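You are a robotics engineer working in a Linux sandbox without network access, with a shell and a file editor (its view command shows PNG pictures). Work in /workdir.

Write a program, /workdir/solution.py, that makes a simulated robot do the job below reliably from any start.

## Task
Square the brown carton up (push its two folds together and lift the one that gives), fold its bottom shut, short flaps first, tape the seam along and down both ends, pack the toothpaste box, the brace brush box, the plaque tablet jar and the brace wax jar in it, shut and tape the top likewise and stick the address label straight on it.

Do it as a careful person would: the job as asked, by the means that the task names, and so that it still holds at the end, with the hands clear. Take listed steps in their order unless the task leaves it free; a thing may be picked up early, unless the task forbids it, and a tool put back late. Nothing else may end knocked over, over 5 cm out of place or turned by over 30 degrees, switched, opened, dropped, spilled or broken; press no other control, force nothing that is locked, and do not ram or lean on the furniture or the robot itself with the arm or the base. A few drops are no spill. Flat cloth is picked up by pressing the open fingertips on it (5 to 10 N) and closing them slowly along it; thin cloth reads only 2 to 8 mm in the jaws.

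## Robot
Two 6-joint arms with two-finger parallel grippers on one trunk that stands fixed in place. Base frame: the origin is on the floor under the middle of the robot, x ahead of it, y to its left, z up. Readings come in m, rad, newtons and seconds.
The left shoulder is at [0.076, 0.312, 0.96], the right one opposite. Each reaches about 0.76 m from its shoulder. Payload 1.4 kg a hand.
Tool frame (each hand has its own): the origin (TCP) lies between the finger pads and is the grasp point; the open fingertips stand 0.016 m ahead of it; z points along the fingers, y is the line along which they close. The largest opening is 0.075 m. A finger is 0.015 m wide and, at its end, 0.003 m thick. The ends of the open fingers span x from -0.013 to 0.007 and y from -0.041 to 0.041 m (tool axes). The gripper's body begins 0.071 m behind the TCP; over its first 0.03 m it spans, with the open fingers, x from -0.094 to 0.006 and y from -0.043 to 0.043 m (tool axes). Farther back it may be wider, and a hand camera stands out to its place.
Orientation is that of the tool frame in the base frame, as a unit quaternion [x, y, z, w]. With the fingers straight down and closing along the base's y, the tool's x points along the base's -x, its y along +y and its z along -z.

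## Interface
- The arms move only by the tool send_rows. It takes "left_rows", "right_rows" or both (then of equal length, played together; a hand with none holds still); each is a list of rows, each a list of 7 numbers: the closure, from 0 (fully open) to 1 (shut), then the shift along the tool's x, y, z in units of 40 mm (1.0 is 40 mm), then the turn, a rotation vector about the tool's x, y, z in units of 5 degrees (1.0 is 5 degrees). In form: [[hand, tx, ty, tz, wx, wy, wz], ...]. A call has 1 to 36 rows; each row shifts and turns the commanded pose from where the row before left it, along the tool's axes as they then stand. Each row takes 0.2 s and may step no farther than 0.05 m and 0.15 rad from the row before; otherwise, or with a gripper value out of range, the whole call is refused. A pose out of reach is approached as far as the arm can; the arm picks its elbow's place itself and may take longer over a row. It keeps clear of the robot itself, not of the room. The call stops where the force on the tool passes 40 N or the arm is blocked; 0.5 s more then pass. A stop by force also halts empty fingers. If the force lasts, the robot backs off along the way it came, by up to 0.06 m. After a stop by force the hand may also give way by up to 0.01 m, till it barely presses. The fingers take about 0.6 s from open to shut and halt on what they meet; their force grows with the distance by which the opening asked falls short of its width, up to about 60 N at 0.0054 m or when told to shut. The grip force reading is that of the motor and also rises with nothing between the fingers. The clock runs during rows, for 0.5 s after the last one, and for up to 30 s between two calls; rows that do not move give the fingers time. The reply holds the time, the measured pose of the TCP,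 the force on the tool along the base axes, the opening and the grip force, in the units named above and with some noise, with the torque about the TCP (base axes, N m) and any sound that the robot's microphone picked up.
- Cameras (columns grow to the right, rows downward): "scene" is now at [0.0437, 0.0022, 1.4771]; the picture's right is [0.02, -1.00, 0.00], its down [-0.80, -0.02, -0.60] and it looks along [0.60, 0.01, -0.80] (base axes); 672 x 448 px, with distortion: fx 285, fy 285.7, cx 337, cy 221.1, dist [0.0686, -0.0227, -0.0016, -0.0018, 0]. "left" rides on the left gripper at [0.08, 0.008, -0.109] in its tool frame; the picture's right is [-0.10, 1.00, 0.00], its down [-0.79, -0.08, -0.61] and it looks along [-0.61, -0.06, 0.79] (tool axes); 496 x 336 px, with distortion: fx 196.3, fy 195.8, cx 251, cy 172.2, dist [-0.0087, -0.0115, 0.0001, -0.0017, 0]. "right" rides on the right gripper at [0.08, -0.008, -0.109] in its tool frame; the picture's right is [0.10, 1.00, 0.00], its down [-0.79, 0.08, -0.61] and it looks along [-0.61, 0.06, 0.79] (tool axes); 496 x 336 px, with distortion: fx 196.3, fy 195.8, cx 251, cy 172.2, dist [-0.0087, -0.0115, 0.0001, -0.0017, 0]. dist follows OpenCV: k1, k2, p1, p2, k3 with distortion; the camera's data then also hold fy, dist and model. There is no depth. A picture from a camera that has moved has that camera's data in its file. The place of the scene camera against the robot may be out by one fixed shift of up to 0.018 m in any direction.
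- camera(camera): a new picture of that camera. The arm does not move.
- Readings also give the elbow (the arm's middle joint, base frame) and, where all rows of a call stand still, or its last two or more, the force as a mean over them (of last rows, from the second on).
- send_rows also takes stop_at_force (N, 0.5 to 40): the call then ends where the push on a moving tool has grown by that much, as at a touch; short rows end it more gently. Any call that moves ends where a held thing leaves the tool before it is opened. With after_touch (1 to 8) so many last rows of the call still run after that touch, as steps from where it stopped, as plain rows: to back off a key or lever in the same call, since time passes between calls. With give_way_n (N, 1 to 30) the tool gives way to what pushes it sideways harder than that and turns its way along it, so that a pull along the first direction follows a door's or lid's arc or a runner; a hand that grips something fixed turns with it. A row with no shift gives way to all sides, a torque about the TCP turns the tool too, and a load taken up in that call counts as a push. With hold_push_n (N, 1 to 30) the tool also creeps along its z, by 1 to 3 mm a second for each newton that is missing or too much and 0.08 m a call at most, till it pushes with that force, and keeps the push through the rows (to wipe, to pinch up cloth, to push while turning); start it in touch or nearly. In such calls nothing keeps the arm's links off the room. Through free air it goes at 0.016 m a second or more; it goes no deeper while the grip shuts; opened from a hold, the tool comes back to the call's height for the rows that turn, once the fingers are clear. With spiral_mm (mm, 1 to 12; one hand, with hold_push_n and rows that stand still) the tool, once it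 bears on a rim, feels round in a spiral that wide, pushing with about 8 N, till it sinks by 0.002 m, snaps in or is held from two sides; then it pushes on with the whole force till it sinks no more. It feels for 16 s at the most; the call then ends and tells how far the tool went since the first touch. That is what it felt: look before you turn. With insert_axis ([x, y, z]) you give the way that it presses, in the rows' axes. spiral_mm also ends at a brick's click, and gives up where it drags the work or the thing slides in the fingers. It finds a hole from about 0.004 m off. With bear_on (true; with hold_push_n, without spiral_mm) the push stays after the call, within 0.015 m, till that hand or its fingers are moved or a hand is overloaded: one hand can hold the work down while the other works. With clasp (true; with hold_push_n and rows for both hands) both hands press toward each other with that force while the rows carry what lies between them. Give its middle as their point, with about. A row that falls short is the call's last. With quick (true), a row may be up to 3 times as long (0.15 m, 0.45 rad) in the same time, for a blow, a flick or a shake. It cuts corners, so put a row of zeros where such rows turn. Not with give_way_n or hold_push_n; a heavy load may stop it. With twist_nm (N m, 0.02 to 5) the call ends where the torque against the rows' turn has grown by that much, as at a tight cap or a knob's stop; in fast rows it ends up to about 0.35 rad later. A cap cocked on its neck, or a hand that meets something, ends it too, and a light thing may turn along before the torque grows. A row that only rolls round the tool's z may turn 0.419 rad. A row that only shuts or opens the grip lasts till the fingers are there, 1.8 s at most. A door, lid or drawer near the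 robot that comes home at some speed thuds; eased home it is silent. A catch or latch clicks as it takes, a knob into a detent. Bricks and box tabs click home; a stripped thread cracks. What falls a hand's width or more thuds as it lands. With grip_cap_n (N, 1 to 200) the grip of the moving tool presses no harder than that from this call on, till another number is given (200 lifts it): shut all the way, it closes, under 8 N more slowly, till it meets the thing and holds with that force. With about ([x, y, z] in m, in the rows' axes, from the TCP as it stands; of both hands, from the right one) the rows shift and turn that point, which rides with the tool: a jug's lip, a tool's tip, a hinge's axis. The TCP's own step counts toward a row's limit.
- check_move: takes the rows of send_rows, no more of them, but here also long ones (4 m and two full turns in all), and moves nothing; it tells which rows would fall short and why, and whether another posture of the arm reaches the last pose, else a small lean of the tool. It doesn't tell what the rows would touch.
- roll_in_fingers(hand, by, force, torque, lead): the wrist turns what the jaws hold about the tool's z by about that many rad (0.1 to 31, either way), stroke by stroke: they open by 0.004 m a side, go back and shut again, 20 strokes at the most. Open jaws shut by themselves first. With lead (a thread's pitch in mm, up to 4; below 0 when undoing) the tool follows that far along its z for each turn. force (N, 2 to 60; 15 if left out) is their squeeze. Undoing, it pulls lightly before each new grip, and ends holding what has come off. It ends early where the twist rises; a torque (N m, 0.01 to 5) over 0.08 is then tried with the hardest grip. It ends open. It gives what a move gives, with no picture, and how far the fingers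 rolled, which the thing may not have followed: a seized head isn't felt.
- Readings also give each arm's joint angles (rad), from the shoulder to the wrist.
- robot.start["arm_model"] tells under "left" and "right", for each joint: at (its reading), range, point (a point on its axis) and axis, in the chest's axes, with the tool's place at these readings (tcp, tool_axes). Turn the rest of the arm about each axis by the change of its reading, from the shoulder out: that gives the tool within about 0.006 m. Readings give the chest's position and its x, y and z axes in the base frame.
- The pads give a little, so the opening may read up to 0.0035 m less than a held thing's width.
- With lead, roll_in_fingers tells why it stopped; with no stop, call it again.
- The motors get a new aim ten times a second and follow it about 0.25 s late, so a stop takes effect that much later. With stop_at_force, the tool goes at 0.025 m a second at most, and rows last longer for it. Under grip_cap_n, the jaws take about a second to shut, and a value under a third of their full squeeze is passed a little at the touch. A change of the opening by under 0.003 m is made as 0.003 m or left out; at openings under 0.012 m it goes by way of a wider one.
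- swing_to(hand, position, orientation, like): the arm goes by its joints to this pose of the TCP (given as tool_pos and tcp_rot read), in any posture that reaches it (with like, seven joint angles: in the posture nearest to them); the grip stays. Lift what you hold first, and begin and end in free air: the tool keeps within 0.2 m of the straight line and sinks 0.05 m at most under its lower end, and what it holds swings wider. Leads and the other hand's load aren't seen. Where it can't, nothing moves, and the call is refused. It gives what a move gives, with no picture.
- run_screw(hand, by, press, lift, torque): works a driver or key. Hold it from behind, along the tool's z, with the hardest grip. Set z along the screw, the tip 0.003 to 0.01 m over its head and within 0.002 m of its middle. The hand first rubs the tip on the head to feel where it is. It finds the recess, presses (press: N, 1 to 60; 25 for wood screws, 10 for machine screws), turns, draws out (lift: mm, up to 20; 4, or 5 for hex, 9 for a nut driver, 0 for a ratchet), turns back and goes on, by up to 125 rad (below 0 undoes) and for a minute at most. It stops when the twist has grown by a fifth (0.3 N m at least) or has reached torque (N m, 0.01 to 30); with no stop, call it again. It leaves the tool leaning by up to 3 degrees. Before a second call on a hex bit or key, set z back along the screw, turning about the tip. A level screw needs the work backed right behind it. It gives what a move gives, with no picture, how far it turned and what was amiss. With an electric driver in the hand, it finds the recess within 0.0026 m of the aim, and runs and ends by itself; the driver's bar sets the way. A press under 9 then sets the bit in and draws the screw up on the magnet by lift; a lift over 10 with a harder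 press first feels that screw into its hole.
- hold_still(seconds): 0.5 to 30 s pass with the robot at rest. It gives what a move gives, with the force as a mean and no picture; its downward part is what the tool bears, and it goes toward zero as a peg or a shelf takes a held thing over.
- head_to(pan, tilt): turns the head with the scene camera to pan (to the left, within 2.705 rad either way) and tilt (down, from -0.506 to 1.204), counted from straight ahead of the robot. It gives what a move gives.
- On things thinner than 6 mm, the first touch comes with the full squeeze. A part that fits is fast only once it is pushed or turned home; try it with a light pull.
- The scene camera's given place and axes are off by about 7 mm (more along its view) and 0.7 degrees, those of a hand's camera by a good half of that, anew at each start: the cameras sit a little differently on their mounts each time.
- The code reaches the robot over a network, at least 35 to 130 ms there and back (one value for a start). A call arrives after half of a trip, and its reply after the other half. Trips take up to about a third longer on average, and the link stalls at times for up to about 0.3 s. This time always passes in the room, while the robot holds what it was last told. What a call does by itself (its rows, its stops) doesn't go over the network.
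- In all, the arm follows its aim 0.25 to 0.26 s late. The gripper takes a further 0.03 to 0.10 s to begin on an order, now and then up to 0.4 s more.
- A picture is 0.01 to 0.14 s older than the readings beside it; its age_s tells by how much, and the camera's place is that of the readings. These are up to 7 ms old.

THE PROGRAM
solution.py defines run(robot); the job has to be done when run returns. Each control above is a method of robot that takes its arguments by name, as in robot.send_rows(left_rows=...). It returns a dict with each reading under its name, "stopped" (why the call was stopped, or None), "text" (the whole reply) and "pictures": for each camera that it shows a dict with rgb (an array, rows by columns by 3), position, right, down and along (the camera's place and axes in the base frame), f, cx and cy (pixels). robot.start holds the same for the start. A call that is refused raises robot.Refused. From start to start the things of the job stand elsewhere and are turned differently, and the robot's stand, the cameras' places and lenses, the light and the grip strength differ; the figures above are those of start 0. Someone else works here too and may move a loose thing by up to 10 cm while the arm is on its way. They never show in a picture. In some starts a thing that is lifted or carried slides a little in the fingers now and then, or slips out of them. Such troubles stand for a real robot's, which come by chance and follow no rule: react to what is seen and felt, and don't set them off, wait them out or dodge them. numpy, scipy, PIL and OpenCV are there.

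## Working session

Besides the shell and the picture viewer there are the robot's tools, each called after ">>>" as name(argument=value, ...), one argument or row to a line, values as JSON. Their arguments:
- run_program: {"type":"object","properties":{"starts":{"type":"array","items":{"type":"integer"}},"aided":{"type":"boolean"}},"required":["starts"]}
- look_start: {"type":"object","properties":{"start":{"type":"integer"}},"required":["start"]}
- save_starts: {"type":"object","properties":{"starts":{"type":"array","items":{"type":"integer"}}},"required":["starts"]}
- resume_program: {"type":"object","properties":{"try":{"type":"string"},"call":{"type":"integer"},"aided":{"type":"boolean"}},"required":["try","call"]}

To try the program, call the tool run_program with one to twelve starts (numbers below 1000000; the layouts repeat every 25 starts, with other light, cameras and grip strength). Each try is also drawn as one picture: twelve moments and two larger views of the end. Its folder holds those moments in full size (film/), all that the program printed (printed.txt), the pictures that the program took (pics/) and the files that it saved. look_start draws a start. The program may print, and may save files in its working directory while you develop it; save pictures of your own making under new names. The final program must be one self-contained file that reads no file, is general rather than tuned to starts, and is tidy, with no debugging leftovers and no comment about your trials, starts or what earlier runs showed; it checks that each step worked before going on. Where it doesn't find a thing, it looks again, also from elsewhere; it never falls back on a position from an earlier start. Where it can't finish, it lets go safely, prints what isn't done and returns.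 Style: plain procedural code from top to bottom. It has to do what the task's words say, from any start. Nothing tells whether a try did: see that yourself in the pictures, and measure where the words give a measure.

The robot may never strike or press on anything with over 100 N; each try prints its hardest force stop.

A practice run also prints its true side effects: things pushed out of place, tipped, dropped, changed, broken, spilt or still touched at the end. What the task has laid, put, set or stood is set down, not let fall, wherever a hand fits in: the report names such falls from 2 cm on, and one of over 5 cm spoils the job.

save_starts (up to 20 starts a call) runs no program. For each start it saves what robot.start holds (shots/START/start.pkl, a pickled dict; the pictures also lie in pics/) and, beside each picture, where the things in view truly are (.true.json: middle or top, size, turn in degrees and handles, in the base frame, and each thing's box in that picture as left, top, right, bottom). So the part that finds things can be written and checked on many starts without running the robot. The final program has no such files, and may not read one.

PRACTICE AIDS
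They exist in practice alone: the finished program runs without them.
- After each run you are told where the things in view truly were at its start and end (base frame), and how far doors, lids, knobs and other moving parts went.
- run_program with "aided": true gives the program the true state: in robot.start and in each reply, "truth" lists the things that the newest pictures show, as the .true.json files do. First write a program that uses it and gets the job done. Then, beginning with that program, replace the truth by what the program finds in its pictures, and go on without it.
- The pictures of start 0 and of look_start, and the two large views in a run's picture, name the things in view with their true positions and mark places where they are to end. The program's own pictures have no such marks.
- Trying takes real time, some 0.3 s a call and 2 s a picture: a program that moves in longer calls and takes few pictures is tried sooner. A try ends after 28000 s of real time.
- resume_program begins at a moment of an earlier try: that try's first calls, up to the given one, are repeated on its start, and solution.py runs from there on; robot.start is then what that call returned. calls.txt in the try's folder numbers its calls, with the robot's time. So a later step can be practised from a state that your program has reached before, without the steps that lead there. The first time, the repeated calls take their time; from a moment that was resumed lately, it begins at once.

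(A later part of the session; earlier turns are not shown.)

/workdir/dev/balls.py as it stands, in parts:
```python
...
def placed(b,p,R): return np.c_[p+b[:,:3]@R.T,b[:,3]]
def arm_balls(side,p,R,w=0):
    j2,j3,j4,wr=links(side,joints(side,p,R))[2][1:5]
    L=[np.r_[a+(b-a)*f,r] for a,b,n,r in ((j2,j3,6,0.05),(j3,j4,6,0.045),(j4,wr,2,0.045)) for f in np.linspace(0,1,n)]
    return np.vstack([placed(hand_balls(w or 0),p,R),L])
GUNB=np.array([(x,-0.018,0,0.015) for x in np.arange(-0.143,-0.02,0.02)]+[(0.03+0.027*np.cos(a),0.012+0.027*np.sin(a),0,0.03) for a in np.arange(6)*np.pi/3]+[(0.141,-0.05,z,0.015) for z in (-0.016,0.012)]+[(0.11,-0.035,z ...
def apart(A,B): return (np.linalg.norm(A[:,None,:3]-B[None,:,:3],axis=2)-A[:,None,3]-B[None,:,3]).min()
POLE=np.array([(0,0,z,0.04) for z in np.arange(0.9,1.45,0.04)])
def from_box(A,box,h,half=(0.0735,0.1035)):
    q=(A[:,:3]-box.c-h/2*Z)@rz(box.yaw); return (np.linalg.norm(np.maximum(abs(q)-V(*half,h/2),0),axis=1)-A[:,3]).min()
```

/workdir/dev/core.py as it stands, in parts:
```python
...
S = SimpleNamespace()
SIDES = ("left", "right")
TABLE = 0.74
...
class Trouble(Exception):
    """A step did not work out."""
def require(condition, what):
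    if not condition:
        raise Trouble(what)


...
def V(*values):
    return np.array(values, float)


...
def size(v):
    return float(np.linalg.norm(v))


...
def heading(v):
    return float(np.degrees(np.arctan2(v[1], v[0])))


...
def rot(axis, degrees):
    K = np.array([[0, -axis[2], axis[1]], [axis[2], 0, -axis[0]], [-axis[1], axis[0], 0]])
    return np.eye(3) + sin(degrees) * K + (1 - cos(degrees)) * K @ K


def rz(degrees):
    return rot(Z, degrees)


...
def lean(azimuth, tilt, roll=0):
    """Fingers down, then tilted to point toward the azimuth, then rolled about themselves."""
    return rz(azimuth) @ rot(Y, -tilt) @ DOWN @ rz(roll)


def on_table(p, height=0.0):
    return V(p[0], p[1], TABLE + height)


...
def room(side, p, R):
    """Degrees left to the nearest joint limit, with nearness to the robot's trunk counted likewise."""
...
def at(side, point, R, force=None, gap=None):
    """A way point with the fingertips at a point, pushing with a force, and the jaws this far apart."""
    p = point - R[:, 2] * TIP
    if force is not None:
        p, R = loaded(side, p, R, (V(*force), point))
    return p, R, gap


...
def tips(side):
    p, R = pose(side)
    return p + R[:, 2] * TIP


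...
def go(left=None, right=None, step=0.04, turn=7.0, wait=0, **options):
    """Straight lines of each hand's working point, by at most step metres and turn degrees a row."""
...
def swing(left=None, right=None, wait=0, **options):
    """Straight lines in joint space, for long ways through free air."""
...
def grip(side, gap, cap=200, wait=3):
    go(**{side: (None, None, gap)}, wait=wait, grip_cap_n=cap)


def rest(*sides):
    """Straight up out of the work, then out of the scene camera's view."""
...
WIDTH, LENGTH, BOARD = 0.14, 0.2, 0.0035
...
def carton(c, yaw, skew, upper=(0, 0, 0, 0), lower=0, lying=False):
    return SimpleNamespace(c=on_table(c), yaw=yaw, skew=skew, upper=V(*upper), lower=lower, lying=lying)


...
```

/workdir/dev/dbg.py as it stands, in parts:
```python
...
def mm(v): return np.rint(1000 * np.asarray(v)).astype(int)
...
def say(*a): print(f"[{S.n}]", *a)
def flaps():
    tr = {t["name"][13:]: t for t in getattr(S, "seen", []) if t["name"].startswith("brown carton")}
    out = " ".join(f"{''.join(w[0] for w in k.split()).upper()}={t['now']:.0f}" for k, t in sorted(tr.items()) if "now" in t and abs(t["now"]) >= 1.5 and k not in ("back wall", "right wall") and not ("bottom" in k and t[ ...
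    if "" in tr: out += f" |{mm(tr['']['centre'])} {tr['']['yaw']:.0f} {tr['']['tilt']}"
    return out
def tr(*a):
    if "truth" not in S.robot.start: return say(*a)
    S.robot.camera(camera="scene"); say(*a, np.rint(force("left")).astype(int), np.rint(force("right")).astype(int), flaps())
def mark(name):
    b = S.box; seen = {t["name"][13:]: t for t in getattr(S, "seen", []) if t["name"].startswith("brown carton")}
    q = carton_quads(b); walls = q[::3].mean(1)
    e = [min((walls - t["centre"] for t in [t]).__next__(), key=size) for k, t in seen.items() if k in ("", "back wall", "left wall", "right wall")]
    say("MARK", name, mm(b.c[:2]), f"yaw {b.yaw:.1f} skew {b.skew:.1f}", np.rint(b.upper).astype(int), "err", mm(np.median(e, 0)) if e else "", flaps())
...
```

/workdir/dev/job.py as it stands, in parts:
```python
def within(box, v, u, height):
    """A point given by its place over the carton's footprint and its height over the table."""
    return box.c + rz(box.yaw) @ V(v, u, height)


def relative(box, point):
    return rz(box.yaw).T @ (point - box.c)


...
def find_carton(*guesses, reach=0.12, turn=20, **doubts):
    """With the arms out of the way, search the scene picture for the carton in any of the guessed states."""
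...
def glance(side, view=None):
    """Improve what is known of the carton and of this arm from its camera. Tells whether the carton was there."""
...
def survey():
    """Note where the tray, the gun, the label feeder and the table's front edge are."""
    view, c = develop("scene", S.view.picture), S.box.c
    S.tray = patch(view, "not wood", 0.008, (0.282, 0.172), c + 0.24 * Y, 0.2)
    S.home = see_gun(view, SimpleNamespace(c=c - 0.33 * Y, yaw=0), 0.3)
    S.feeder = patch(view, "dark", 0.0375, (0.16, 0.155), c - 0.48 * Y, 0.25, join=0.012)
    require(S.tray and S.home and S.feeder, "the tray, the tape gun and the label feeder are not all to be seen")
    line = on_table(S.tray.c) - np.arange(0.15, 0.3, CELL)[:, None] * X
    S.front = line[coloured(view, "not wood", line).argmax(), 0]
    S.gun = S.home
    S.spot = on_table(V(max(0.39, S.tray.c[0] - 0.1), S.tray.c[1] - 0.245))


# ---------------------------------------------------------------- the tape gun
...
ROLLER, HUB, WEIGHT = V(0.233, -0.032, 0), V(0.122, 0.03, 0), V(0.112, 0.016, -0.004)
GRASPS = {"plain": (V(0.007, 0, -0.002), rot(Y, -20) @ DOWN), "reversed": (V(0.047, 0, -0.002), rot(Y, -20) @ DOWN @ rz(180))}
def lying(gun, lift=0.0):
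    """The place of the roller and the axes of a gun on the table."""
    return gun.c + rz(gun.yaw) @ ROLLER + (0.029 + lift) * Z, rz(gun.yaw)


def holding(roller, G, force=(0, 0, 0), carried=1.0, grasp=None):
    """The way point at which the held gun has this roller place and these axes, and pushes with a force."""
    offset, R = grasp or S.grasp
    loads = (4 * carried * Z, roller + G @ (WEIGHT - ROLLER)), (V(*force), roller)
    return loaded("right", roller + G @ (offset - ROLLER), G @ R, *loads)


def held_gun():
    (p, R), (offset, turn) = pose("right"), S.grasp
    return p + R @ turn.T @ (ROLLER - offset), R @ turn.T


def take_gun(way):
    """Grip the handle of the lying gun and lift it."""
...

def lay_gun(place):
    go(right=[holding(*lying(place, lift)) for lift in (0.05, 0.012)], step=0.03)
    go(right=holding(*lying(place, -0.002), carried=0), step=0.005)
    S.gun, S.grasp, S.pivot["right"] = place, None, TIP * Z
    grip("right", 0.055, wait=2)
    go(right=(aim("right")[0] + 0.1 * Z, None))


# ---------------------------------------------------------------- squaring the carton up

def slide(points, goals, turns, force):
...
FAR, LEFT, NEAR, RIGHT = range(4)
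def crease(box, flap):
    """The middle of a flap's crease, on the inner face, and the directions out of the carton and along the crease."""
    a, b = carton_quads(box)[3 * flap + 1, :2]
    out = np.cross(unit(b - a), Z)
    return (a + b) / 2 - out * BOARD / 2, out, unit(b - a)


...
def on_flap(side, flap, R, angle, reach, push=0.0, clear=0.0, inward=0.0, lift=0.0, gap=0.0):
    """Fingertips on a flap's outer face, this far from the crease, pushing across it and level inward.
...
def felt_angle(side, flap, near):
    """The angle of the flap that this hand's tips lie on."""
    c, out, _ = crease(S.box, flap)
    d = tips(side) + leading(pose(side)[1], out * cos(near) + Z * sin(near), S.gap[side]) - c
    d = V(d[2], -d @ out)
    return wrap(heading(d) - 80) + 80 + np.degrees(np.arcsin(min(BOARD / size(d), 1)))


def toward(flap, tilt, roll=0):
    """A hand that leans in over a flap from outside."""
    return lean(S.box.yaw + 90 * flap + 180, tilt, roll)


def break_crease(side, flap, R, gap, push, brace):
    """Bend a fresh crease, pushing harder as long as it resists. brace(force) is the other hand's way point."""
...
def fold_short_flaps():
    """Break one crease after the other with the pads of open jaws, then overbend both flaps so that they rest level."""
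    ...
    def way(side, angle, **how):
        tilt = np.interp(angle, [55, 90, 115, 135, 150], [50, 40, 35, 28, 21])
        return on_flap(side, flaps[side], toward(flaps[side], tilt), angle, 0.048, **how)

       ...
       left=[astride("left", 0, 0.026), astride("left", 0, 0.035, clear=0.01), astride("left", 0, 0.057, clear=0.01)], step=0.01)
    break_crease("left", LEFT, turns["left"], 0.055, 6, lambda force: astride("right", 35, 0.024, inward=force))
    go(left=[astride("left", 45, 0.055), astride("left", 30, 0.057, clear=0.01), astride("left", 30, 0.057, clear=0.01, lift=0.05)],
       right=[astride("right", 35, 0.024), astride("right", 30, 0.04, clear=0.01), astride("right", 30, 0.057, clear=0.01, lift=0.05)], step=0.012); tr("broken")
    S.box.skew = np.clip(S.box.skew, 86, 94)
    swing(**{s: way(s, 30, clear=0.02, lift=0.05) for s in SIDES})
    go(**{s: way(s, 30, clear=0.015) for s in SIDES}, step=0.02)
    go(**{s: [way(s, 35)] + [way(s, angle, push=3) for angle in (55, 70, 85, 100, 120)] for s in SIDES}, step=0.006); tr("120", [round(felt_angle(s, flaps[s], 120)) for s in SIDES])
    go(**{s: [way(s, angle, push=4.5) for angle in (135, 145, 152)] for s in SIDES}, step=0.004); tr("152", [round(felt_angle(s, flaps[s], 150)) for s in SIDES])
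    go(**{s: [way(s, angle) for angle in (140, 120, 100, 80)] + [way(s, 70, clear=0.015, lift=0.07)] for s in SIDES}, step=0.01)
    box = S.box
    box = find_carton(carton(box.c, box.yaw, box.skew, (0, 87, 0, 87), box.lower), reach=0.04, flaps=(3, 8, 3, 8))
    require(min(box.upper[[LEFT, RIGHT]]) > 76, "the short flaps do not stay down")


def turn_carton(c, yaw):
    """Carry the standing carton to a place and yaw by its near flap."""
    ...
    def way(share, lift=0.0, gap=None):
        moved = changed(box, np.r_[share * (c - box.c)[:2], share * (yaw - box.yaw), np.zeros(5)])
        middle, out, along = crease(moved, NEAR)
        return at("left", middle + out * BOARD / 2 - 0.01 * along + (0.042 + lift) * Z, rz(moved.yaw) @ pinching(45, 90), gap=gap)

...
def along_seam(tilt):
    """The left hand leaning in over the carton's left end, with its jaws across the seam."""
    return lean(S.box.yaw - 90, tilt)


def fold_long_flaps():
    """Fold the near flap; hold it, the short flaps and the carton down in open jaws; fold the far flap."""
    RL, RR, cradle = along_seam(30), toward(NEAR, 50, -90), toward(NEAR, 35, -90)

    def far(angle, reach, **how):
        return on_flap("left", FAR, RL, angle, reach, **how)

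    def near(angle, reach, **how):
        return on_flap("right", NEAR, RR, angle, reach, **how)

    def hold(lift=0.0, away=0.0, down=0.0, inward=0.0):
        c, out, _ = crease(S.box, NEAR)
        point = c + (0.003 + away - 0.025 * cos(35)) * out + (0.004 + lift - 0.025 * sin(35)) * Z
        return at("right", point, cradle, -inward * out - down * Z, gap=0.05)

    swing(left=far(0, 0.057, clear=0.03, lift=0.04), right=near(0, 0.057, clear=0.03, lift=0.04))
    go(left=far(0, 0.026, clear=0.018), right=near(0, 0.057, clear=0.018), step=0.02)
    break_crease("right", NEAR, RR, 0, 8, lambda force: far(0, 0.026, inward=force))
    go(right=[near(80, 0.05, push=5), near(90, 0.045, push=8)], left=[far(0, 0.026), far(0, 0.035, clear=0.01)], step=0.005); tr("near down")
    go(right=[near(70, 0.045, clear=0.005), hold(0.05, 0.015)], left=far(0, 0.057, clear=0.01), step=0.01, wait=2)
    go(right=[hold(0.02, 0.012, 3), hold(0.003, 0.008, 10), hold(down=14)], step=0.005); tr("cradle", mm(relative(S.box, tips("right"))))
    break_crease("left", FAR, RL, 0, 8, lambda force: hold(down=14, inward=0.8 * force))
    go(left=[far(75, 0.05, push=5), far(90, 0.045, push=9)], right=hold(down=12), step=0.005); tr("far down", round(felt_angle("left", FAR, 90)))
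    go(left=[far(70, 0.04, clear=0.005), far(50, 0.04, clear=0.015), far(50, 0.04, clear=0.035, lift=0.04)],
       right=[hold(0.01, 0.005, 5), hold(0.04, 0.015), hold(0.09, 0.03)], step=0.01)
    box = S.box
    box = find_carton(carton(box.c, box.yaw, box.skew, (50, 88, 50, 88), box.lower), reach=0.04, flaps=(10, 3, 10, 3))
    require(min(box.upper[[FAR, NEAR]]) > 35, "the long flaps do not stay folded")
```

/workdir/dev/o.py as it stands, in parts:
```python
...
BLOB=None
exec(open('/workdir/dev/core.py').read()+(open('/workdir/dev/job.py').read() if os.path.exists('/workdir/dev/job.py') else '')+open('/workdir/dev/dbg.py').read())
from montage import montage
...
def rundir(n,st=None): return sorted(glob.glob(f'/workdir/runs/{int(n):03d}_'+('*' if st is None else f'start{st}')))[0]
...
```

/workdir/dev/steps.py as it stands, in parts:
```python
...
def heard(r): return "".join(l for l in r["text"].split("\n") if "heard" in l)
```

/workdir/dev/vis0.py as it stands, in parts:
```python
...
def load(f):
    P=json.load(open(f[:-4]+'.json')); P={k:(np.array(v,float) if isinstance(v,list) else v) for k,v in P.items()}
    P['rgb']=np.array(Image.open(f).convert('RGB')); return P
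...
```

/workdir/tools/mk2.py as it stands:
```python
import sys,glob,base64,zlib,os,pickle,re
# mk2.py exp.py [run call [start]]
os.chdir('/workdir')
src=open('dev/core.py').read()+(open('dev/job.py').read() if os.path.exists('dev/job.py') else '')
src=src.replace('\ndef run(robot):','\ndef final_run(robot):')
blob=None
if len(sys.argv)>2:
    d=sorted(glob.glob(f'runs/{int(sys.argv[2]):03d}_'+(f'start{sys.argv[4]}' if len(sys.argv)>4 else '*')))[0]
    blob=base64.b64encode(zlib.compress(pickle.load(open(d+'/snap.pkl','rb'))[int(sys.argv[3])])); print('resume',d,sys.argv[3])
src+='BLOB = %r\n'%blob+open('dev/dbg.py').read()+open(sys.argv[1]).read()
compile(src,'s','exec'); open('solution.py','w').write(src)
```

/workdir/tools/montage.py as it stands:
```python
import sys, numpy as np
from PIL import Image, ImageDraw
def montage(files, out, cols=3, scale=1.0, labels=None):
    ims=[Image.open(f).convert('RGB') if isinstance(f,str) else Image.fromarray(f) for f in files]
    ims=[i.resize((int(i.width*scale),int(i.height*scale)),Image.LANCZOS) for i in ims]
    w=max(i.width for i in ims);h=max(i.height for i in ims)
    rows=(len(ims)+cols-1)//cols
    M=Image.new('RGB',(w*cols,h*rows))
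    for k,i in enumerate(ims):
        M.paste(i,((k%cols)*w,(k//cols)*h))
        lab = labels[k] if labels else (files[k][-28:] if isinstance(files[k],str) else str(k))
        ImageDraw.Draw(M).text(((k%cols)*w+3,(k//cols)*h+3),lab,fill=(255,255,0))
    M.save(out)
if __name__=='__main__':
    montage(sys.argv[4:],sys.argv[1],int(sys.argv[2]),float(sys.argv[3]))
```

```bash
cd /workdir && cat > tmp/t.py <<'EOF'
exec(open('/workdir/dev/o.py').read()); exec(open('/workdir/dev/balls.py').read())
import itertools
def upright(yaw,b): return rz(yaw)@rot(X,-b)@np.array([[0,0,-1],[0,-1,0],[-1,0,0.]])
S.grasp=GRASPS['reversed']; cases=[]
for top,c,yaw in itertools.product((0.1745,0.108),((0.455,-0.06),(0.455,0.025)),(55,60)):
    box=carton(V(*c),yaw,90); P=lambda v,u,z: within(box,v,u,top+z)
    path=[(0.09,0.013,50),(0.116,-0.01,55),(0.116,-0.065,55),(0.125,-0.065,30),(0.16,-0.04,30)]
    ps=[(P(0,u,z),upright(yaw,b)) for u,z,b in path]; hs=[holding(*p) for p in ps]
    cases.append((box,top,np.vstack([np.vstack([arm_balls('right',*h,0.022),placed(GUNB,*p)]) for h,p in zip(hs,ps)])))
    k=np.linalg.norm(cases[-1][2][:,None,:3]-POLE[None,:,:3],axis=2)-cases[-1][2][:,None,3]; i=np.unravel_index(k.argmin(),k.shape)[0]; print('pole',divmod(i,len(cases[-1][2])//5),cases[-1][2][i])
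res=[]
for u,az,tilt,roll in itertools.product((-0.04,-0.01,0.02),(-95,-105,-115,-125),(40,50,60,70),(-45,0,45)):
    g=r=b=1e9
    for box,top,RB in cases:
        h=at('left',within(box,0.05,u,top),lean(az,tilt,roll))[:2]; A=arm_balls('left',*h)
        g=min(g,apart(A,RB)); r=min(r,room('left',*h)); b=min(b,from_box(A[12:],box,top))
    res.append((round(g*1000),round(r),round(b*1000),u,az,tilt,roll))
for t in (40,50,60,70): print(sorted([x for x in res if x[1]>8 and x[2]>5 and x[5]==t])[::-1][:5])
EOF
python3 tmp/t.py
```

```text
pole (np.int64(2), np.int64(21)) [0.086 0.003 1.055 0.033]
pole (np.int64(2), np.int64(21)) [ 0.082 -0.029  1.055  0.033]
pole (np.int64(2), np.int64(35)) [ 0.092 -0.013  1.096  0.045]
pole (np.int64(2), np.int64(36)) [ 0.092 -0.001  1.067  0.045]
pole (np.int64(2), np.int64(21)) [0.086 0.005 0.987 0.033]
pole (np.int64(2), np.int64(21)) [ 0.082 -0.028  0.987  0.033]
pole (np.int64(1), np.int64(35)) [ 0.092 -0.011  1.087  0.045]
pole (np.int64(1), np.int64(36)) [ 0.092 -0.001  1.055  0.045]
[(-11, 28, 62, 0.02, -95, 40, 0), (-13, 22, 64, 0.02, -95, 40, -45), (-16, 15, 63, 0.02, -105, 40, 0), (-19, 22, 62, -0.01, -95, 40, 0)]
[(-4, 33, 54, 0.02, -95, 50, 0), (-6, 28, 61, 0.02, -95, 50, -45), (-9, 20, 58, -0.01, -95, 50, -45), (-9, 15, 57, 0.02, -105, 50, 0), (-12, 30, 54, -0.01, -95, 50, 0)]
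[(1, 29, 45, 0.02, -95, 60, 0), (0, 28, 58, 0.02, -95, 60, -45), (-2, 29, 53, -0.01, -95, 60, -45), (-2, 12, 50, 0.02, -105, 60, 0), (-6, 29, 45, -0.01, -95, 60, 0)]
[(5, 18, 52, 0.02, -95, 70, -45), (4, 18, 38, 0.02, -95, 70, 0), (3, 18, 52, -0.01, -95, 70, -45), (-1, 19, 38, -0.01, -95, 70, 0), (-3, 19, 51, -0.04, -95, 70, -45)]
```

```bash
cd /workdir && cat > tmp/t.py <<'EOF'
exec(open('/workdir/dev/o.py').read()); exec(open('/workdir/dev/balls.py').read())
import itertools
def upright(yaw,b): return rz(yaw)@rot(X,-b)@np.array([[0,0,-1],[0,-1,0],[-1,0,0.]])
S.grasp=GRASPS['reversed']
for cx,cy,yaw in itertools.product((0.45,0.49),(-0.05,0.025),(52,58,64)):
    cases=[]; pole=1; rr=99; rl=99
    for top in (0.1745,0.108):
        box=carton(V(cx,cy),yaw,90); P=lambda v,u,z: within(box,v,u,top+z)
        path=[(-0.14,-0.055,-8),(-0.115,0.02,-5),(0.09,0.013,50),(0.116,-0.01,52),(0.116,-0.065,52),(0.125,-0.065,30)]
        ps=[(P(0,u,z),upright(yaw,b)) for u,z,b in path]; hs=[holding(*p) for p in ps]; rr=min(rr,*[room('right',*h) for h in hs])
        cases.append((box,top,np.vstack([np.vstack([arm_balls('right',*h,0.022),placed(GUNB,*p)]) for h,p in list(zip(hs,ps))[2:]]))); pole=min(pole,apart(cases[-1][2],POLE))
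        S.box=carton(V(cx,cy),yaw,90,lower=0 if top>0.15 else 90)
        rl=min(rl,*[room('left',*on_flap('left',FAR,along_seam(30),a,0.057,gap=0.04)[:2]) for a in (0,90)],*[room('right',*on_flap('right',NEAR,toward(NEAR,50,-90),a,0.057)[:2]) for a in (0,90)])
    res=[]
    for u,az,tilt,roll in itertools.product((0.0,0.04,0.075),(-80,-90,-100),(55,70,80),(-30,)):
        g=r=b=1e9
        for box,top,RB in cases:
            h=at('left',within(box,0.05,u,top),lean(az,tilt,roll))[:2]; A=arm_balls('left',*h)
            g=min(g,apart(A,RB)); r=min(r,room('left',*h)); b=min(b,from_box(A[12:],box,top))
        res.append((round(g*1000),round(r),round(b*1000),u,az,tilt))
    print(cx,cy,yaw,'pole',mm(pole),'room',round(rr),round(rl),[sorted([x for x in res if x[1]>8 and x[2]>5 and x[5]==t]+[(-99,)])[-1] for t in (55,70,80)])
EOF
python3 tmp/t.py
```

```text
0.45 -0.05 52 pole 21 room 15 10 [(38, 45, 42, 0.0, -80, 55), (45, 34, 38, 0.0, -80, 70), (46, 28, 27, 0.0, -80, 80)]
0.45 -0.05 58 pole 15 room 15 2 [(58, 39, 58, 0.0, -90, 55), (69, 20, 52, 0.0, -100, 70), (71, 10, 47, 0.0, -100, 80)]
0.45 -0.05 64 pole 22 room 14 -7 [(71, 31, 61, 0.0, -100, 55), (72, 20, 55, 0.0, -100, 70), (73, 10, 51, 0.0, -100, 80)]
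0.45 0.025 52 pole 13 room 16 20 [(18, 39, 54, 0.04, -80, 55), (22, 24, 39, 0.04, -80, 70), (19, 16, 30, 0.04, -80, 80)]
0.45 0.025 58 pole 11 room 16 12 [(32, 39, 56, 0.04, -80, 55), (34, 25, 41, 0.04, -80, 70), (34, 17, 32, 0.04, -80, 80)]
0.45 0.025 64 pole 13 room 10 5 [(47, 39, 57, 0.0, -80, 55), (54, 26, 44, 0.0, -80, 70), (56, 18, 36, 0.0, -80, 80)]
0.49 -0.05 52 pole 52 room 24 6 [(34, 37, 57, 0.04, -90, 55), (38, 32, 38, 0.0, -80, 70), (41, 26, 27, 0.0, -80, 80)]
0.49 -0.05 58 pole 55 room 0 0 [(51, 31, 58, 0.0, -90, 55), (64, 24, 47, 0.0, -90, 70), (67, 9, 47, 0.0, -100, 80)]
0.49 -0.05 64 pole 61 room -10 -9 [(65, 33, 60, 0.0, -90, 55), (72, 19, 55, 0.0, -100, 70), (73, 9, 51, 0.0, -100, 80)]
0.49 0.025 52 pole 40 room 20 17 [(15, 37, 55, 0.075, -80, 55), (20, 24, 39, 0.04, -80, 70), (20, 16, 30, 0.04, -80, 80)]
0.49 0.025 58 pole 40 room -10 10 [(30, 38, 56, 0.04, -80, 55), (34, 24, 41, 0.04, -80, 70), (34, 16, 32, 0.04, -80, 80)]
0.49 0.025 64 pole 43 room -10 2 [(40, 39, 57, 0.0, -80, 55), (51, 25, 44, 0.0, -80, 70), (54, 18, 36, 0.0, -80, 80)]
```

```bash
cd /workdir
python3 - <<'EOF'
p='/workdir/dev/job.py'; s=open(p).read()
s=s.replace('''    S.spot = on_table(V(max(0.39, S.tray.c[0] - 0.1), S.tray.c[1] - 0.245))
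''','''    S.spot = on_table(V(max(0.39, S.tray.c[0] - 0.1), S.tray.c[1] - 0.245))
    S.bench = carton(V(min(S.tray.c[0] + 0.045, 0.465), min(S.tray.c[1] - 0.25, 0.02)), 54, 90)
''')
s=s.replace('''# ---------------------------------------------------------------- squaring the carton up
''','''def parking_place():
    """A free place where the gun lies across the arm, so that the wrist can take it in either grasp."""
    def outside(points, c, yaw, half):
        return np.linalg.norm(np.maximum(abs((points - c) @ rz(yaw))[:, :2] - half, 0), axis=1)

    discs = np.array([V(-0.065, 0, 0), V(0, 0, 0), V(0.06, 0, 0), HUB, V(0.19, -0.01, 0), ROLLER])
    radii, ranked = V(0.05, 0.04, 0.035, 0.058, 0.03, 0.02), []
    for x in np.arange(0.25, 0.59, 0.015):
        for y in np.arange(-0.52, -0.2, 0.015):
            for across in (67, 76, 85, 94, 103):
                gun = SimpleNamespace(c=on_table(V(x, y)), yaw=heading(V(x - 0.06, y + 0.3)) + across)
                points = gun.c + discs @ rz(gun.yaw).T
                gaps = np.min([outside(points, S.bench.c, 0, 0) - 0.127, outside(points, S.bench.c - 0.05 * X, 0, V(0.12, 0.105)),
                               outside(points, S.feeder.c - 0.01 * X, 0, V(0.075, 0.064)), S.tray.c[0] + 0.19 - points[:, 0]], axis=0)
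                margin = min((gaps - radii).min(), points[3, 0] - S.front - 0.05, 0.035)
                ranked.append((margin - 0.0004 * abs(across - 85) - 0.01 * size(points[3] - S.gun.c), gun))
    for _, gun in sorted(ranked, key=lambda entry: -entry[0]):
        if min(room("right", *holding(*lying(gun, lift), grasp=grasp)) for grasp in GRASPS.values() for lift in (0, 0.1)) > 5:
            return gun
    raise Trouble("there is no room to turn the tape gun")


# ---------------------------------------------------------------- squaring the carton up
''')
s=s.replace('''def lay_gun(place):
    go(right=[holding(*lying(place, lift)) for lift in (0.05, 0.012)], step=0.03)''','''def lay_gun(place):
    roller, G = held_gun()
    if roller[2] < TABLE + 0.12:
        go(right=holding(on_table(roller, 0.125), G), step=0.03)
    go(right=[holding(*lying(place, lift)) for lift in (0.095, 0.012)], step=0.03)''')
s=s.replace('''        tilt = np.interp(angle, [55, 90, 115, 135, 150], [50, 40, 35, 28, 21])''','''        tilt = np.interp(angle, [55, 90, 115, 135, 150, 168], [50, 40, 35, 28, 21, 15])''')
s=s.replace('''    go(**{s: [way(s, angle, push=4.5) for angle in (135, 145, 152)] for s in SIDES}, step=0.004); tr("152", [round(felt_angle(s, flaps[s], 150)) for s in SIDES])
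    go(**{s: [way(s, angle) for angle in (140, 120, 100, 80)]''','''    go(**{s: [way(s, 135, push=4), way(s, 150, push=5), way(s, 168, push=6)] for s in SIDES}, step=0.004); tr("168", [round(felt_angle(s, flaps[s], 160)) for s in SIDES])
    go(**{s: [way(s, angle) for angle in (155, 140, 120, 100, 80)]''')
s=s.replace('''        return on_flap("left", FAR, RL, angle, reach, **how)''','''        return on_flap("left", FAR, RL, angle, reach, gap=0.04, **how)''')
s=s.replace('break_crease("left", FAR, RL, 0, 8,','break_crease("left", FAR, RL, 0.04, 8,')
s=s.replace('''    swing(left=far(0, 0.057, clear=0.03, lift=0.04), right=near(0, 0.057, clear=0.03, lift=0.04))
    go(left=far(0, 0.026, clear=0.018),''','''    swing(left=far(0, 0.057, clear=0.018, lift=0.05), right=near(0, 0.057, clear=0.03, lift=0.04))
    go(left=far(0, 0.026, clear=0.018),''')
s=s.replace('''far(50, 0.04, clear=0.015), far(50, 0.04, clear=0.035, lift=0.04)]''','''far(50, 0.05, clear=0.01), far(50, 0.05, clear=0.02, lift=0.05)]''')
s+='''

# ---------------------------------------------------------------- taping

END = LENGTH / 2 + BOARD + 0.012


def on_top(v, u, height=0.0):
    """A point over the shut long flaps."""
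    return within(S.box, v, u, crease(S.box, FAR)[0][2] - TABLE + BOARD + height)


def rolling(u, height, pitch, along=0.0, down=0.0, v=0.0):
    """The upright gun with its roller's axle at this place by the seam and its handle pitched forward."""
    G = rz(S.box.yaw)
    axes = G @ rot(X, -pitch) @ np.array([[0, 0, -1], [0, -1, 0], [-1, 0, 0]])
    return holding(on_top(v, u, height), axes, G @ V(0, along, -down))


def tape():
    """One strip up the right end, along the seam and down the left end, while the left hand holds the carton."""
    def straddle(height, down=0.0):
        return at("left", on_top(0, 0.065, height), along_seam(35), -down * Z, 0.07)

    def hold(height, down=0.0, v=0.05):
        return at("left", on_top(v, 0.02, height), lean(-82, 60, -30), -down * Z, 0)

    def where(): return mm(relative(S.box, held_gun()[0] - on_top(0, 0) + S.box.c)), S.heard[-30:]
    if S.gun is S.home or abs(S.gun.yaw) < 30:
        take_gun("plain")
        lay_gun(parking_place()); say("park", mm(S.gun.c), round(S.gun.yaw))
    take_gun("reversed")
    park, (roller, G) = S.gun, held_gun()
    go(right=[holding(on_table(roller, 0.125), G), rolling(-0.16, 0, 0, v=-0.1), rolling(-END - 0.02, -0.055, -8)], step=0.03)
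    swing(left=straddle(0.1), wait=1)
    require(glance("left"), "the carton has moved")
    go(left=straddle(0.04), step=0.015)
    go(left=[straddle(0.025, 2), straddle(0.012, 8), straddle(0, 16)], step=0.005); tr("straddle", mm(relative(S.box, tips("left") - on_top(0, 0) + S.box.c)))
    S.heard = ""
    go(right=[rolling(-END + 0.003, -0.055, -8), rolling(-END, -0.055, -8, 5)], step=0.004); tr("press", *where())
    go(right=rolling(-END, -0.004, -8, 4.5, -1), step=0.005); tr("up", *where())
    go(right=[rolling(-END, 0.004, -6, 1), rolling(-END + 0.003, 0.02, -3), rolling(-0.092, 0.02, 0)], step=0.005); tr("hop", *where())
    go(right=[rolling(-0.092, 0.01, 0), rolling(-0.092, 0.012, 0, 0, 6)], step=0.004); tr("land", *where())
    go(right=rolling(-0.015, 0.012, 0, 0.5, 6), step=0.006); tr("mid", *where())
    go(left=[straddle(0.004, 8), straddle(0.008), straddle(0.05)], step=0.008)
    go(left=[at("left", on_top(0.08, 0.1, 0.06), along_seam(45), gap=0), hold(0.05, v=0.12)])
    go(right=[rolling(0.03, 0.012, 15, 0, 6), rolling(0.08, 0.012, 45, 0, 5)], step=0.006, turn=3); tr("late", *where())
    go(left=[hold(0.03), hold(0.01)], step=0.015)
    go(left=[hold(0), hold(0, 14)], step=0.005); tr("hold", mm(relative(S.box, tips("left") - on_top(0, 0) + S.box.c)))
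    go(right=[rolling(0.097, 0.012, 52, 0, 5), rolling(0.104, 0.012, 52, 0, 1), rolling(END, 0.004, 52), rolling(END, -0.003, 52, -1)], step=0.004); tr("edge", *where())
    go(right=[rolling(END, -0.004, 52, -4), rolling(END, -0.06, 52, -4, 0.5)], step=0.004); tr("down", *where())
    for pitch in (42, 32, 22):
        go(right=rolling(END + 0.0004 * (45 - pitch), -0.06, pitch, -3), step=0.004, turn=2); tr("cut", pitch, *where())
        if "snap" in S.heard:
            break
    go(right=[rolling(END + 0.015, -0.06, pitch), rolling(END + 0.035, -0.04, 35), rolling(END + 0.03, 0.06, 30)], step=0.01); tr("off", *where())
    go(left=[hold(0.003, 6), hold(0.008), hold(0.05, v=0.08)], step=0.008)
    rest("left")
    go(right=[rolling(0, 0.08, 10), rolling(-0.16, 0.05, 0, v=-0.1)], step=0.03)
    lay_gun(park)
    box = S.box
    find_carton(carton(box.c, box.yaw, box.skew, (90, 90, 90, 90), box.lower), reach=0.04, flaps=(5, 1, 5, 1))
'''
open(p,'w').write(s)
EOF
cat > dev/e1.py <<'EOF'
def main():
    S.n = 88; grip("left", 0.055); S.bench = carton(V(min(S.tray.c[0] + 0.045, 0.465), min(S.tray.c[1] - 0.25, 0.02)), 54, 90)
    fold_short_flaps(); mark("short")
    turn_carton(S.bench.c, S.bench.yaw); mark("turned")
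    fold_long_flaps(); mark("long")
    tape(); mark("taped")
EOF
cat > tmp/t.py <<'EOF'
exec(open('/workdir/dev/o.py').read())
sn=pickle.load(open(rundir(70)+'/snap.pkl','rb'))
for k,v in pickle.loads(sn[176]).items(): setattr(S,k,v)
S.bench = carton(V(min(S.tray.c[0] + 0.045, 0.465), min(S.tray.c[1] - 0.25, 0.02)), 54, 90)
t=time.time(); print(parking_place(), time.time()-t, S.gun, S.feeder, S.front)
EOF
python3 tmp/t.py; python3 tools/mk2.py dev/e1.py 67 4
```

```text
namespace(c=array([ 0.325, -0.415,  0.74 ]), yaw=61.54097591853846) 0.23027825355529785 namespace(c=array([ 0.409, -0.319,  0.74 ]), yaw=1.789911990715268) namespace(c=array([ 0.49 , -0.484,  0.74 ]), yaw=82.64762703919875, misfit=0.07063152527473196) 0.2612912650634871
resume runs/067_start1 4
```

>>> resume_program(
  try="runs/067_start1",
  call=88,
  aided=true,
)

```text
start 1: the program ran to its end; ended at 447 s after 142 calls; force stops 0; side effects: none; picture: runs/071_start1/film.png
truly, at the start (base frame, m): brown carton middle [0.454, 0.01, 0.742], turned -90.0 degrees; toothpaste box middle [0.559, 0.249, 0.759], turned -91.0 degrees; brown carton inside top [0.409, 0.01, 0.813], turned -90.0 degrees; brace brush box middle [0.476, 0.251, 0.755], turned -91.0 degrees; plaque tablet jar middle [0.382, 0.292, 0.764], turned -91.0 degrees; brace wax jar middle [0.381, 0.214, 0.76], turned -91.0 degrees; address label middle [0.452, -0.475, 0.815], turned -99.0 degrees; folded teal t-shirt middle [0.444, 0.482, 0.792], turned -90.0 degrees; folded teal t-shirt middle [0.445, 0.483, 0.771], turned -89.0 degrees; label feeder middle [0.483, -0.479, 0.777], turned -99.0 degrees; folded teal t-shirt middle [0.449, 0.476, 0.75], turned -91.0 degrees; red tape gun middle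 [0.463, -0.299, 0.769], turned 2.0 degrees; brown carton back bottom flap middle [0.368, -0.13, 0.751], turned to 0.0 degrees (shut 90.0, open 0.0); white goods tray middle [0.461, 0.251, 0.745], turned -91.0 degrees; brown carton back wall middle [0.454, -0.13, 0.751], turned to 178.0 degrees (shut 90.0, open 0.0)
truly, at the end (base frame, m): brown carton middle [0.41, -0.066, 0.861], turned -36.0 degrees; toothpaste box middle [0.559, 0.249, 0.759], turned -91.0 degrees; brown carton inside top [0.453, -0.008, 0.906], turned -36.0 degrees; brace brush box middle [0.476, 0.251, 0.755], turned -91.0 degrees; plaque tablet jar middle [0.382, 0.292, 0.764], turned -91.0 degrees; brace wax jar middle [0.381, 0.214, 0.76], turned -91.0 degrees; address label middle [0.452, -0.475, 0.815], turned -99.0 degrees; folded teal t-shirt middle [0.444, 0.482, 0.792], turned -90.0 degrees; red tape gun middle [0.344, -0.345, 0.769], turned 61.0 degrees; folded teal t-shirt middle [0.445, 0.483, 0.771], turned -89.0 degrees; folded teal t-shirt middle [0.449, 0.476, 0.75], turned -91.0 degrees; label feeder middle [0.483, -0.479, 0.777], turned -99.0 degrees; white goods tray middle [0.461, 0.251, 0.745], turned -91.0 degrees; brown carton left wall middle [0.373, 0.051, 0.861], turned to 87.2 degrees (shut 90.0, open 0.0)
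truly, parts that move: brown carton back bottom flap turns from 90 (shut) to 0 (open) degrees: 0 at the start, -2.1 to 90.4 on the way, 90.3 at the end; brown carton back wall turns from 90 (shut) to 0 (open) degrees: 178 at the start, 92.2 to 178 on the way, 92.8 at the end; brown carton left bottom flap turns from 90 (shut) to 0 (open) degrees: 0 at the start, 0 to 165.2 on the way, 92 at the end; brown carton left wall turns from 90 (shut) to 0 (open) degrees: 77.9 at the start, 77.9 to 87.8 on the way, 87.2 at the end; brown carton right bottom flap turns from 90 (shut) to 0 (open) degrees: -0 at the start, -0 to 166.7 on the way, 90.8 at the end; brown carton front bottom flap turns from 90 (shut) to 0 (open) degrees: 0.1 at the start, -3.6 to 90.4 on the way, 90.3 at the end; brown carton left top flap turns from 90 (shut) to 0 (open) degrees: 0.7 at the start, 0.7 to 0.7 on the way, 0.7 at the end; brown carton right wall turns from 90 (shut) to 0 (open) degrees: 77.9 at the start, 77.9 to 87.8 on the way, 87.2 at the end
154] [0 4 6] [-4 -4 14] BBF=49 FBF=90 FTF=-2 LBF=93 LW=87 RBF=91 |[413 -62 861] -37 90
[165] bend 0 5.2 67 [  2  -1 198] [-61  11 154] [0 3 5] [-1 -2 14] BBF=63 FBF=90 FTF=-2 LBF=93 LW=87 RBF=91 |[413 -61 861] -37 90
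[167] far down 92 [-4 -1 10] [-2  0 11] BBF=90 BTF=7 FBF=90 FTF=-3 LBF=93 LW=87 RBF=91 |[414 -60 861] -37 90
[170]   scene ['39/64', '39/64', '32/57', '39/64', '36/61'] 0.60
[170] MARK long [457  -2] yaw 53.6 skew 91.8 [49 89 54 89] err [1 6 0] LW=87 |[411 -64 861] -37 90
[180] park [ 325 -415  740] 62
[188]   sight left 34/0.61/76 [ 1 -1 -1] [ 0.2  0.1 -0.1] [-1  1]
[191] straddle [-4 69 -3] [-1  0 16] [ 0  0 -4] BBF=90 FBF=90 LBF=92 LW=87 RBF=91 |[410 -66 861] -36 90
[193] press [  -2 -114  -53] heard: rip [ 0  0 17] [ 3 -4 -4] BBF=90 FBF=90 LBF=92 LW=87 RBF=91 |[410 -66 861] -36 90
[195] up [ -3 -65  11] heard: ripheard: rip [ 0  0 15] [-1  1 -5] BBF=90 FBF=90 LBF=92 LW=87 RBF=91 |[410 -66 861] -36 90
[197] hop [ -2 -89  18] heard: ripheard: rip [-1  1 17] [ 2  0 -3] BBF=90 FBF=90 LBF=92 LW=87 RBF=91 |[410 -66 861] -36 90
[199] land [ -6 -88   7] heard: ripheard: ripheard: rip [ 0  0 16] [0 0 3] BBF=90 FBF=90 LBF=92 LW=87 RBF=91 |[410 -66 861] -36 90
[201] mid [ -5 -12   8] heard: ripheard: rip, rip, rip [-1 -1 17] [2 0 2] BBF=90 FBF=90 LBF=92 LW=87 RBF=91 |[410 -66 861] -36 90
[206] late [-6 79  9] : rip, rip, rip, ripheard: rip [-2  0  0] [0 0 0] BBF=90 FBF=90 LBF=92 LW=87 RBF=91 |[410 -66 861] -36 90
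[209] hold [49 22 -3] [ 0  0 14] [0 0 1] BBF=90 FBF=90 LBF=92 LW=87 RBF=91 |[410 -66 861] -36 90
[211] edge [ -6 111   2] , rip, ripheard: ripheard: rip [ 0  1 14] [ 0  0 -3] BBF=90 FBF=90 LBF=92 LW=87 RBF=91 |[410 -66 861] -36 90
[213] down [-15  69   5] heard: ripheard: ripheard: rip [ 1 -1 14] [0 0 5] BBF=90 FBF=90 LBF=92 LW=87 RBF=91 |[410 -66 861] -36 90
[215] cut 42 [-5 62  6] heard: ripheard: ripheard: rip [-1  0 14] [1 0 4] BBF=90 FBF=90 LBF=92 LW=87 RBF=91 |[410 -66 861] -36 90
[217] cut 32 [ 9 65  8] heard: ripheard: ripheard: rip [-1  0 14] [ 0 -2  3] BBF=90 FBF=90 LBF=92 LW=87 RBF=91 |[410 -66 861] -36 90
[219] cut 22 [30 73 10] heard: ripheard: ripheard: rip [ 0  1 14] [0 0 3] BBF=90 FBF=90 LBF=92 LW=87 RBF=91 |[410 -66 861] -36 90
[221] off [-47 134  17] heard: ripheard: ripheard: rip [ 0  0 13] [ -2  -3 -12] BBF=90 FBF=90 LBF=92 LW=87 RBF=91 |[410 -66 861] -36 90
[230]   scene ['-0/41', '-7/34', '-25/18', '-6/35', '-3/38'] 0.49
[230] MARK taped [457  -4] yaw 54.1 skew 91.4 [86 90 87 90] err [3 5 0] LW=87 |[410 -66 861] -36 90
```

```bash
cd /workdir && sed -n '12,30p' runs/071_start1/printed.txt | cut -c1-140; ls runs/071_start1/film; python3 - <<'EOF'
from PIL import Image
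im=Image.open('/workdir/runs/071_start1/film.png'); print(im.size)
EOF
```

```text
[118] broken [-2  0 -1] [-1 -1  0] BBF=-2 FBF=-2 LBF=28 LW=84 RBF=29 |[349   2 861] -74 90
[122] 120 [118, 118] [0 0 4] [0 0 2] BBF=-2 FBF=-2 LBF=116 LW=87 RBF=111 |[352  -2 861] -75 90
[124] 168 [173, 176] [ 2 -6  1] [-2  4  2] BBF=-2 FBF=-2 LBF=165 LW=86 RBF=167 |[350   3 861] -75 90
[127]   scene ['32/54', '29/52', '26/48', '30/52', '30/53'] 0.53
[127] MARK short [417  25] yaw 13.4 skew 92.4 [-4 95  1 87] err [-2  6  0] LBF=101 LW=87 |[349   5 861] -76 90
[129]   sight left 33/0.53/76 [-1  1 -2] [0.3 0.4 0.2] [ 0 -1]
[138]   scene ['52/79', '45/71', '51/78', '50/77', '52/79'] 0.60
[138] MARK turned [462   2] yaw 53.3 skew 92.3 [-4 92  3 90] err [-1  4  0] LW=87 |[418 -59 861] -37 90
[143] bend 2 8.0 17 [-55   3 237] [ 40   2 193] [ 0  6 -1] [-2 -4  2] BBF=4 FBF=24 LBF=93 LW=87 RBF=93 |[410 -65 862] -37 90
[145] bend 2 8.0 31 [-41   3 228] [ 40   2 194] [4 4 0] [-3 -3  3] BBF=4 FBF=38 LBF=93 LW=87 RBF=93 |[410 -65 861] -37 90
[147] bend 2 7.0 42 [-31   4 219] [ 41   2 194] [1 4 0] [-2 -3  4] BBF=4 FBF=49 LBF=93 LW=87 RBF=93 |[410 -65 861] -37 90
[149] bend 2 5.9 54 [-24   4 209] [ 42   2 194] [1 1 0] [ 0 -1  5] BBF=3 FBF=59 LBF=93 LW=87 RBF=93 |[410 -65 861] -37 90
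[151] bend 2 5.2 66 [-19   4 199] [ 44   2 193] [1 0 0] [ 0 -1  4] BBF=2 FBF=68 LBF=93 LW=87 RBF=93 |[410 -65 861] -37 90
[153] near down [-2  1  0] [1 1 7] BBF=2 FBF=90 FTF=4 LBF=93 LW=87 RBF=93 |[405 -70 861] -37 90
[156] cradle [-62  12 154] [-1  1 -1] [-3 -2 14] FBF=90 FTF=-3 LBF=93 LW=87 RBF=93 |[414 -61 861] -37 90
[159] bend 0 8.0 21 [ 33  -1 225] [-58  11 156] [4 5 2] [-6 -7 13] BBF=15 FBF=90 FTF=-2 LBF=93 LW=87 RBF=92 |[414 -61 861] -37 90
[161] bend 0 7.9 41 [ 17  -1 217] [-59  11 156] [5 4 4] [-6 -5 13] BBF=34 FBF=90 FTF=-2 LBF=93 LW=87 RBF=91 |[413 -61 861] -37 90
[163] bend 0 6.1 54 [  8  -1 208] [-60  11 154] [0 4 6] [-4 -4 14] BBF=49 FBF=90 FTF=-2 LBF=93 LW=87 RBF=91 |[413 -62 861] -37 90
[165] bend 0 5.2 67 [  2  -1 198] [-61  11 154] [0 3 5] [-1 -2 14] BBF=63 FBF=90 FTF=-2 LBF=93 LW=87 RBF=91 |[413 -61 861] -37 90
00_152s.png
01_172s.png
02_186s.png
03_202s.png
04_238s.png
05_262s.png
06_281s.png
07_346s.png
08_366s.png
09_400s.png
10_442s.png
11_447s.png
(1280, 1000)
```

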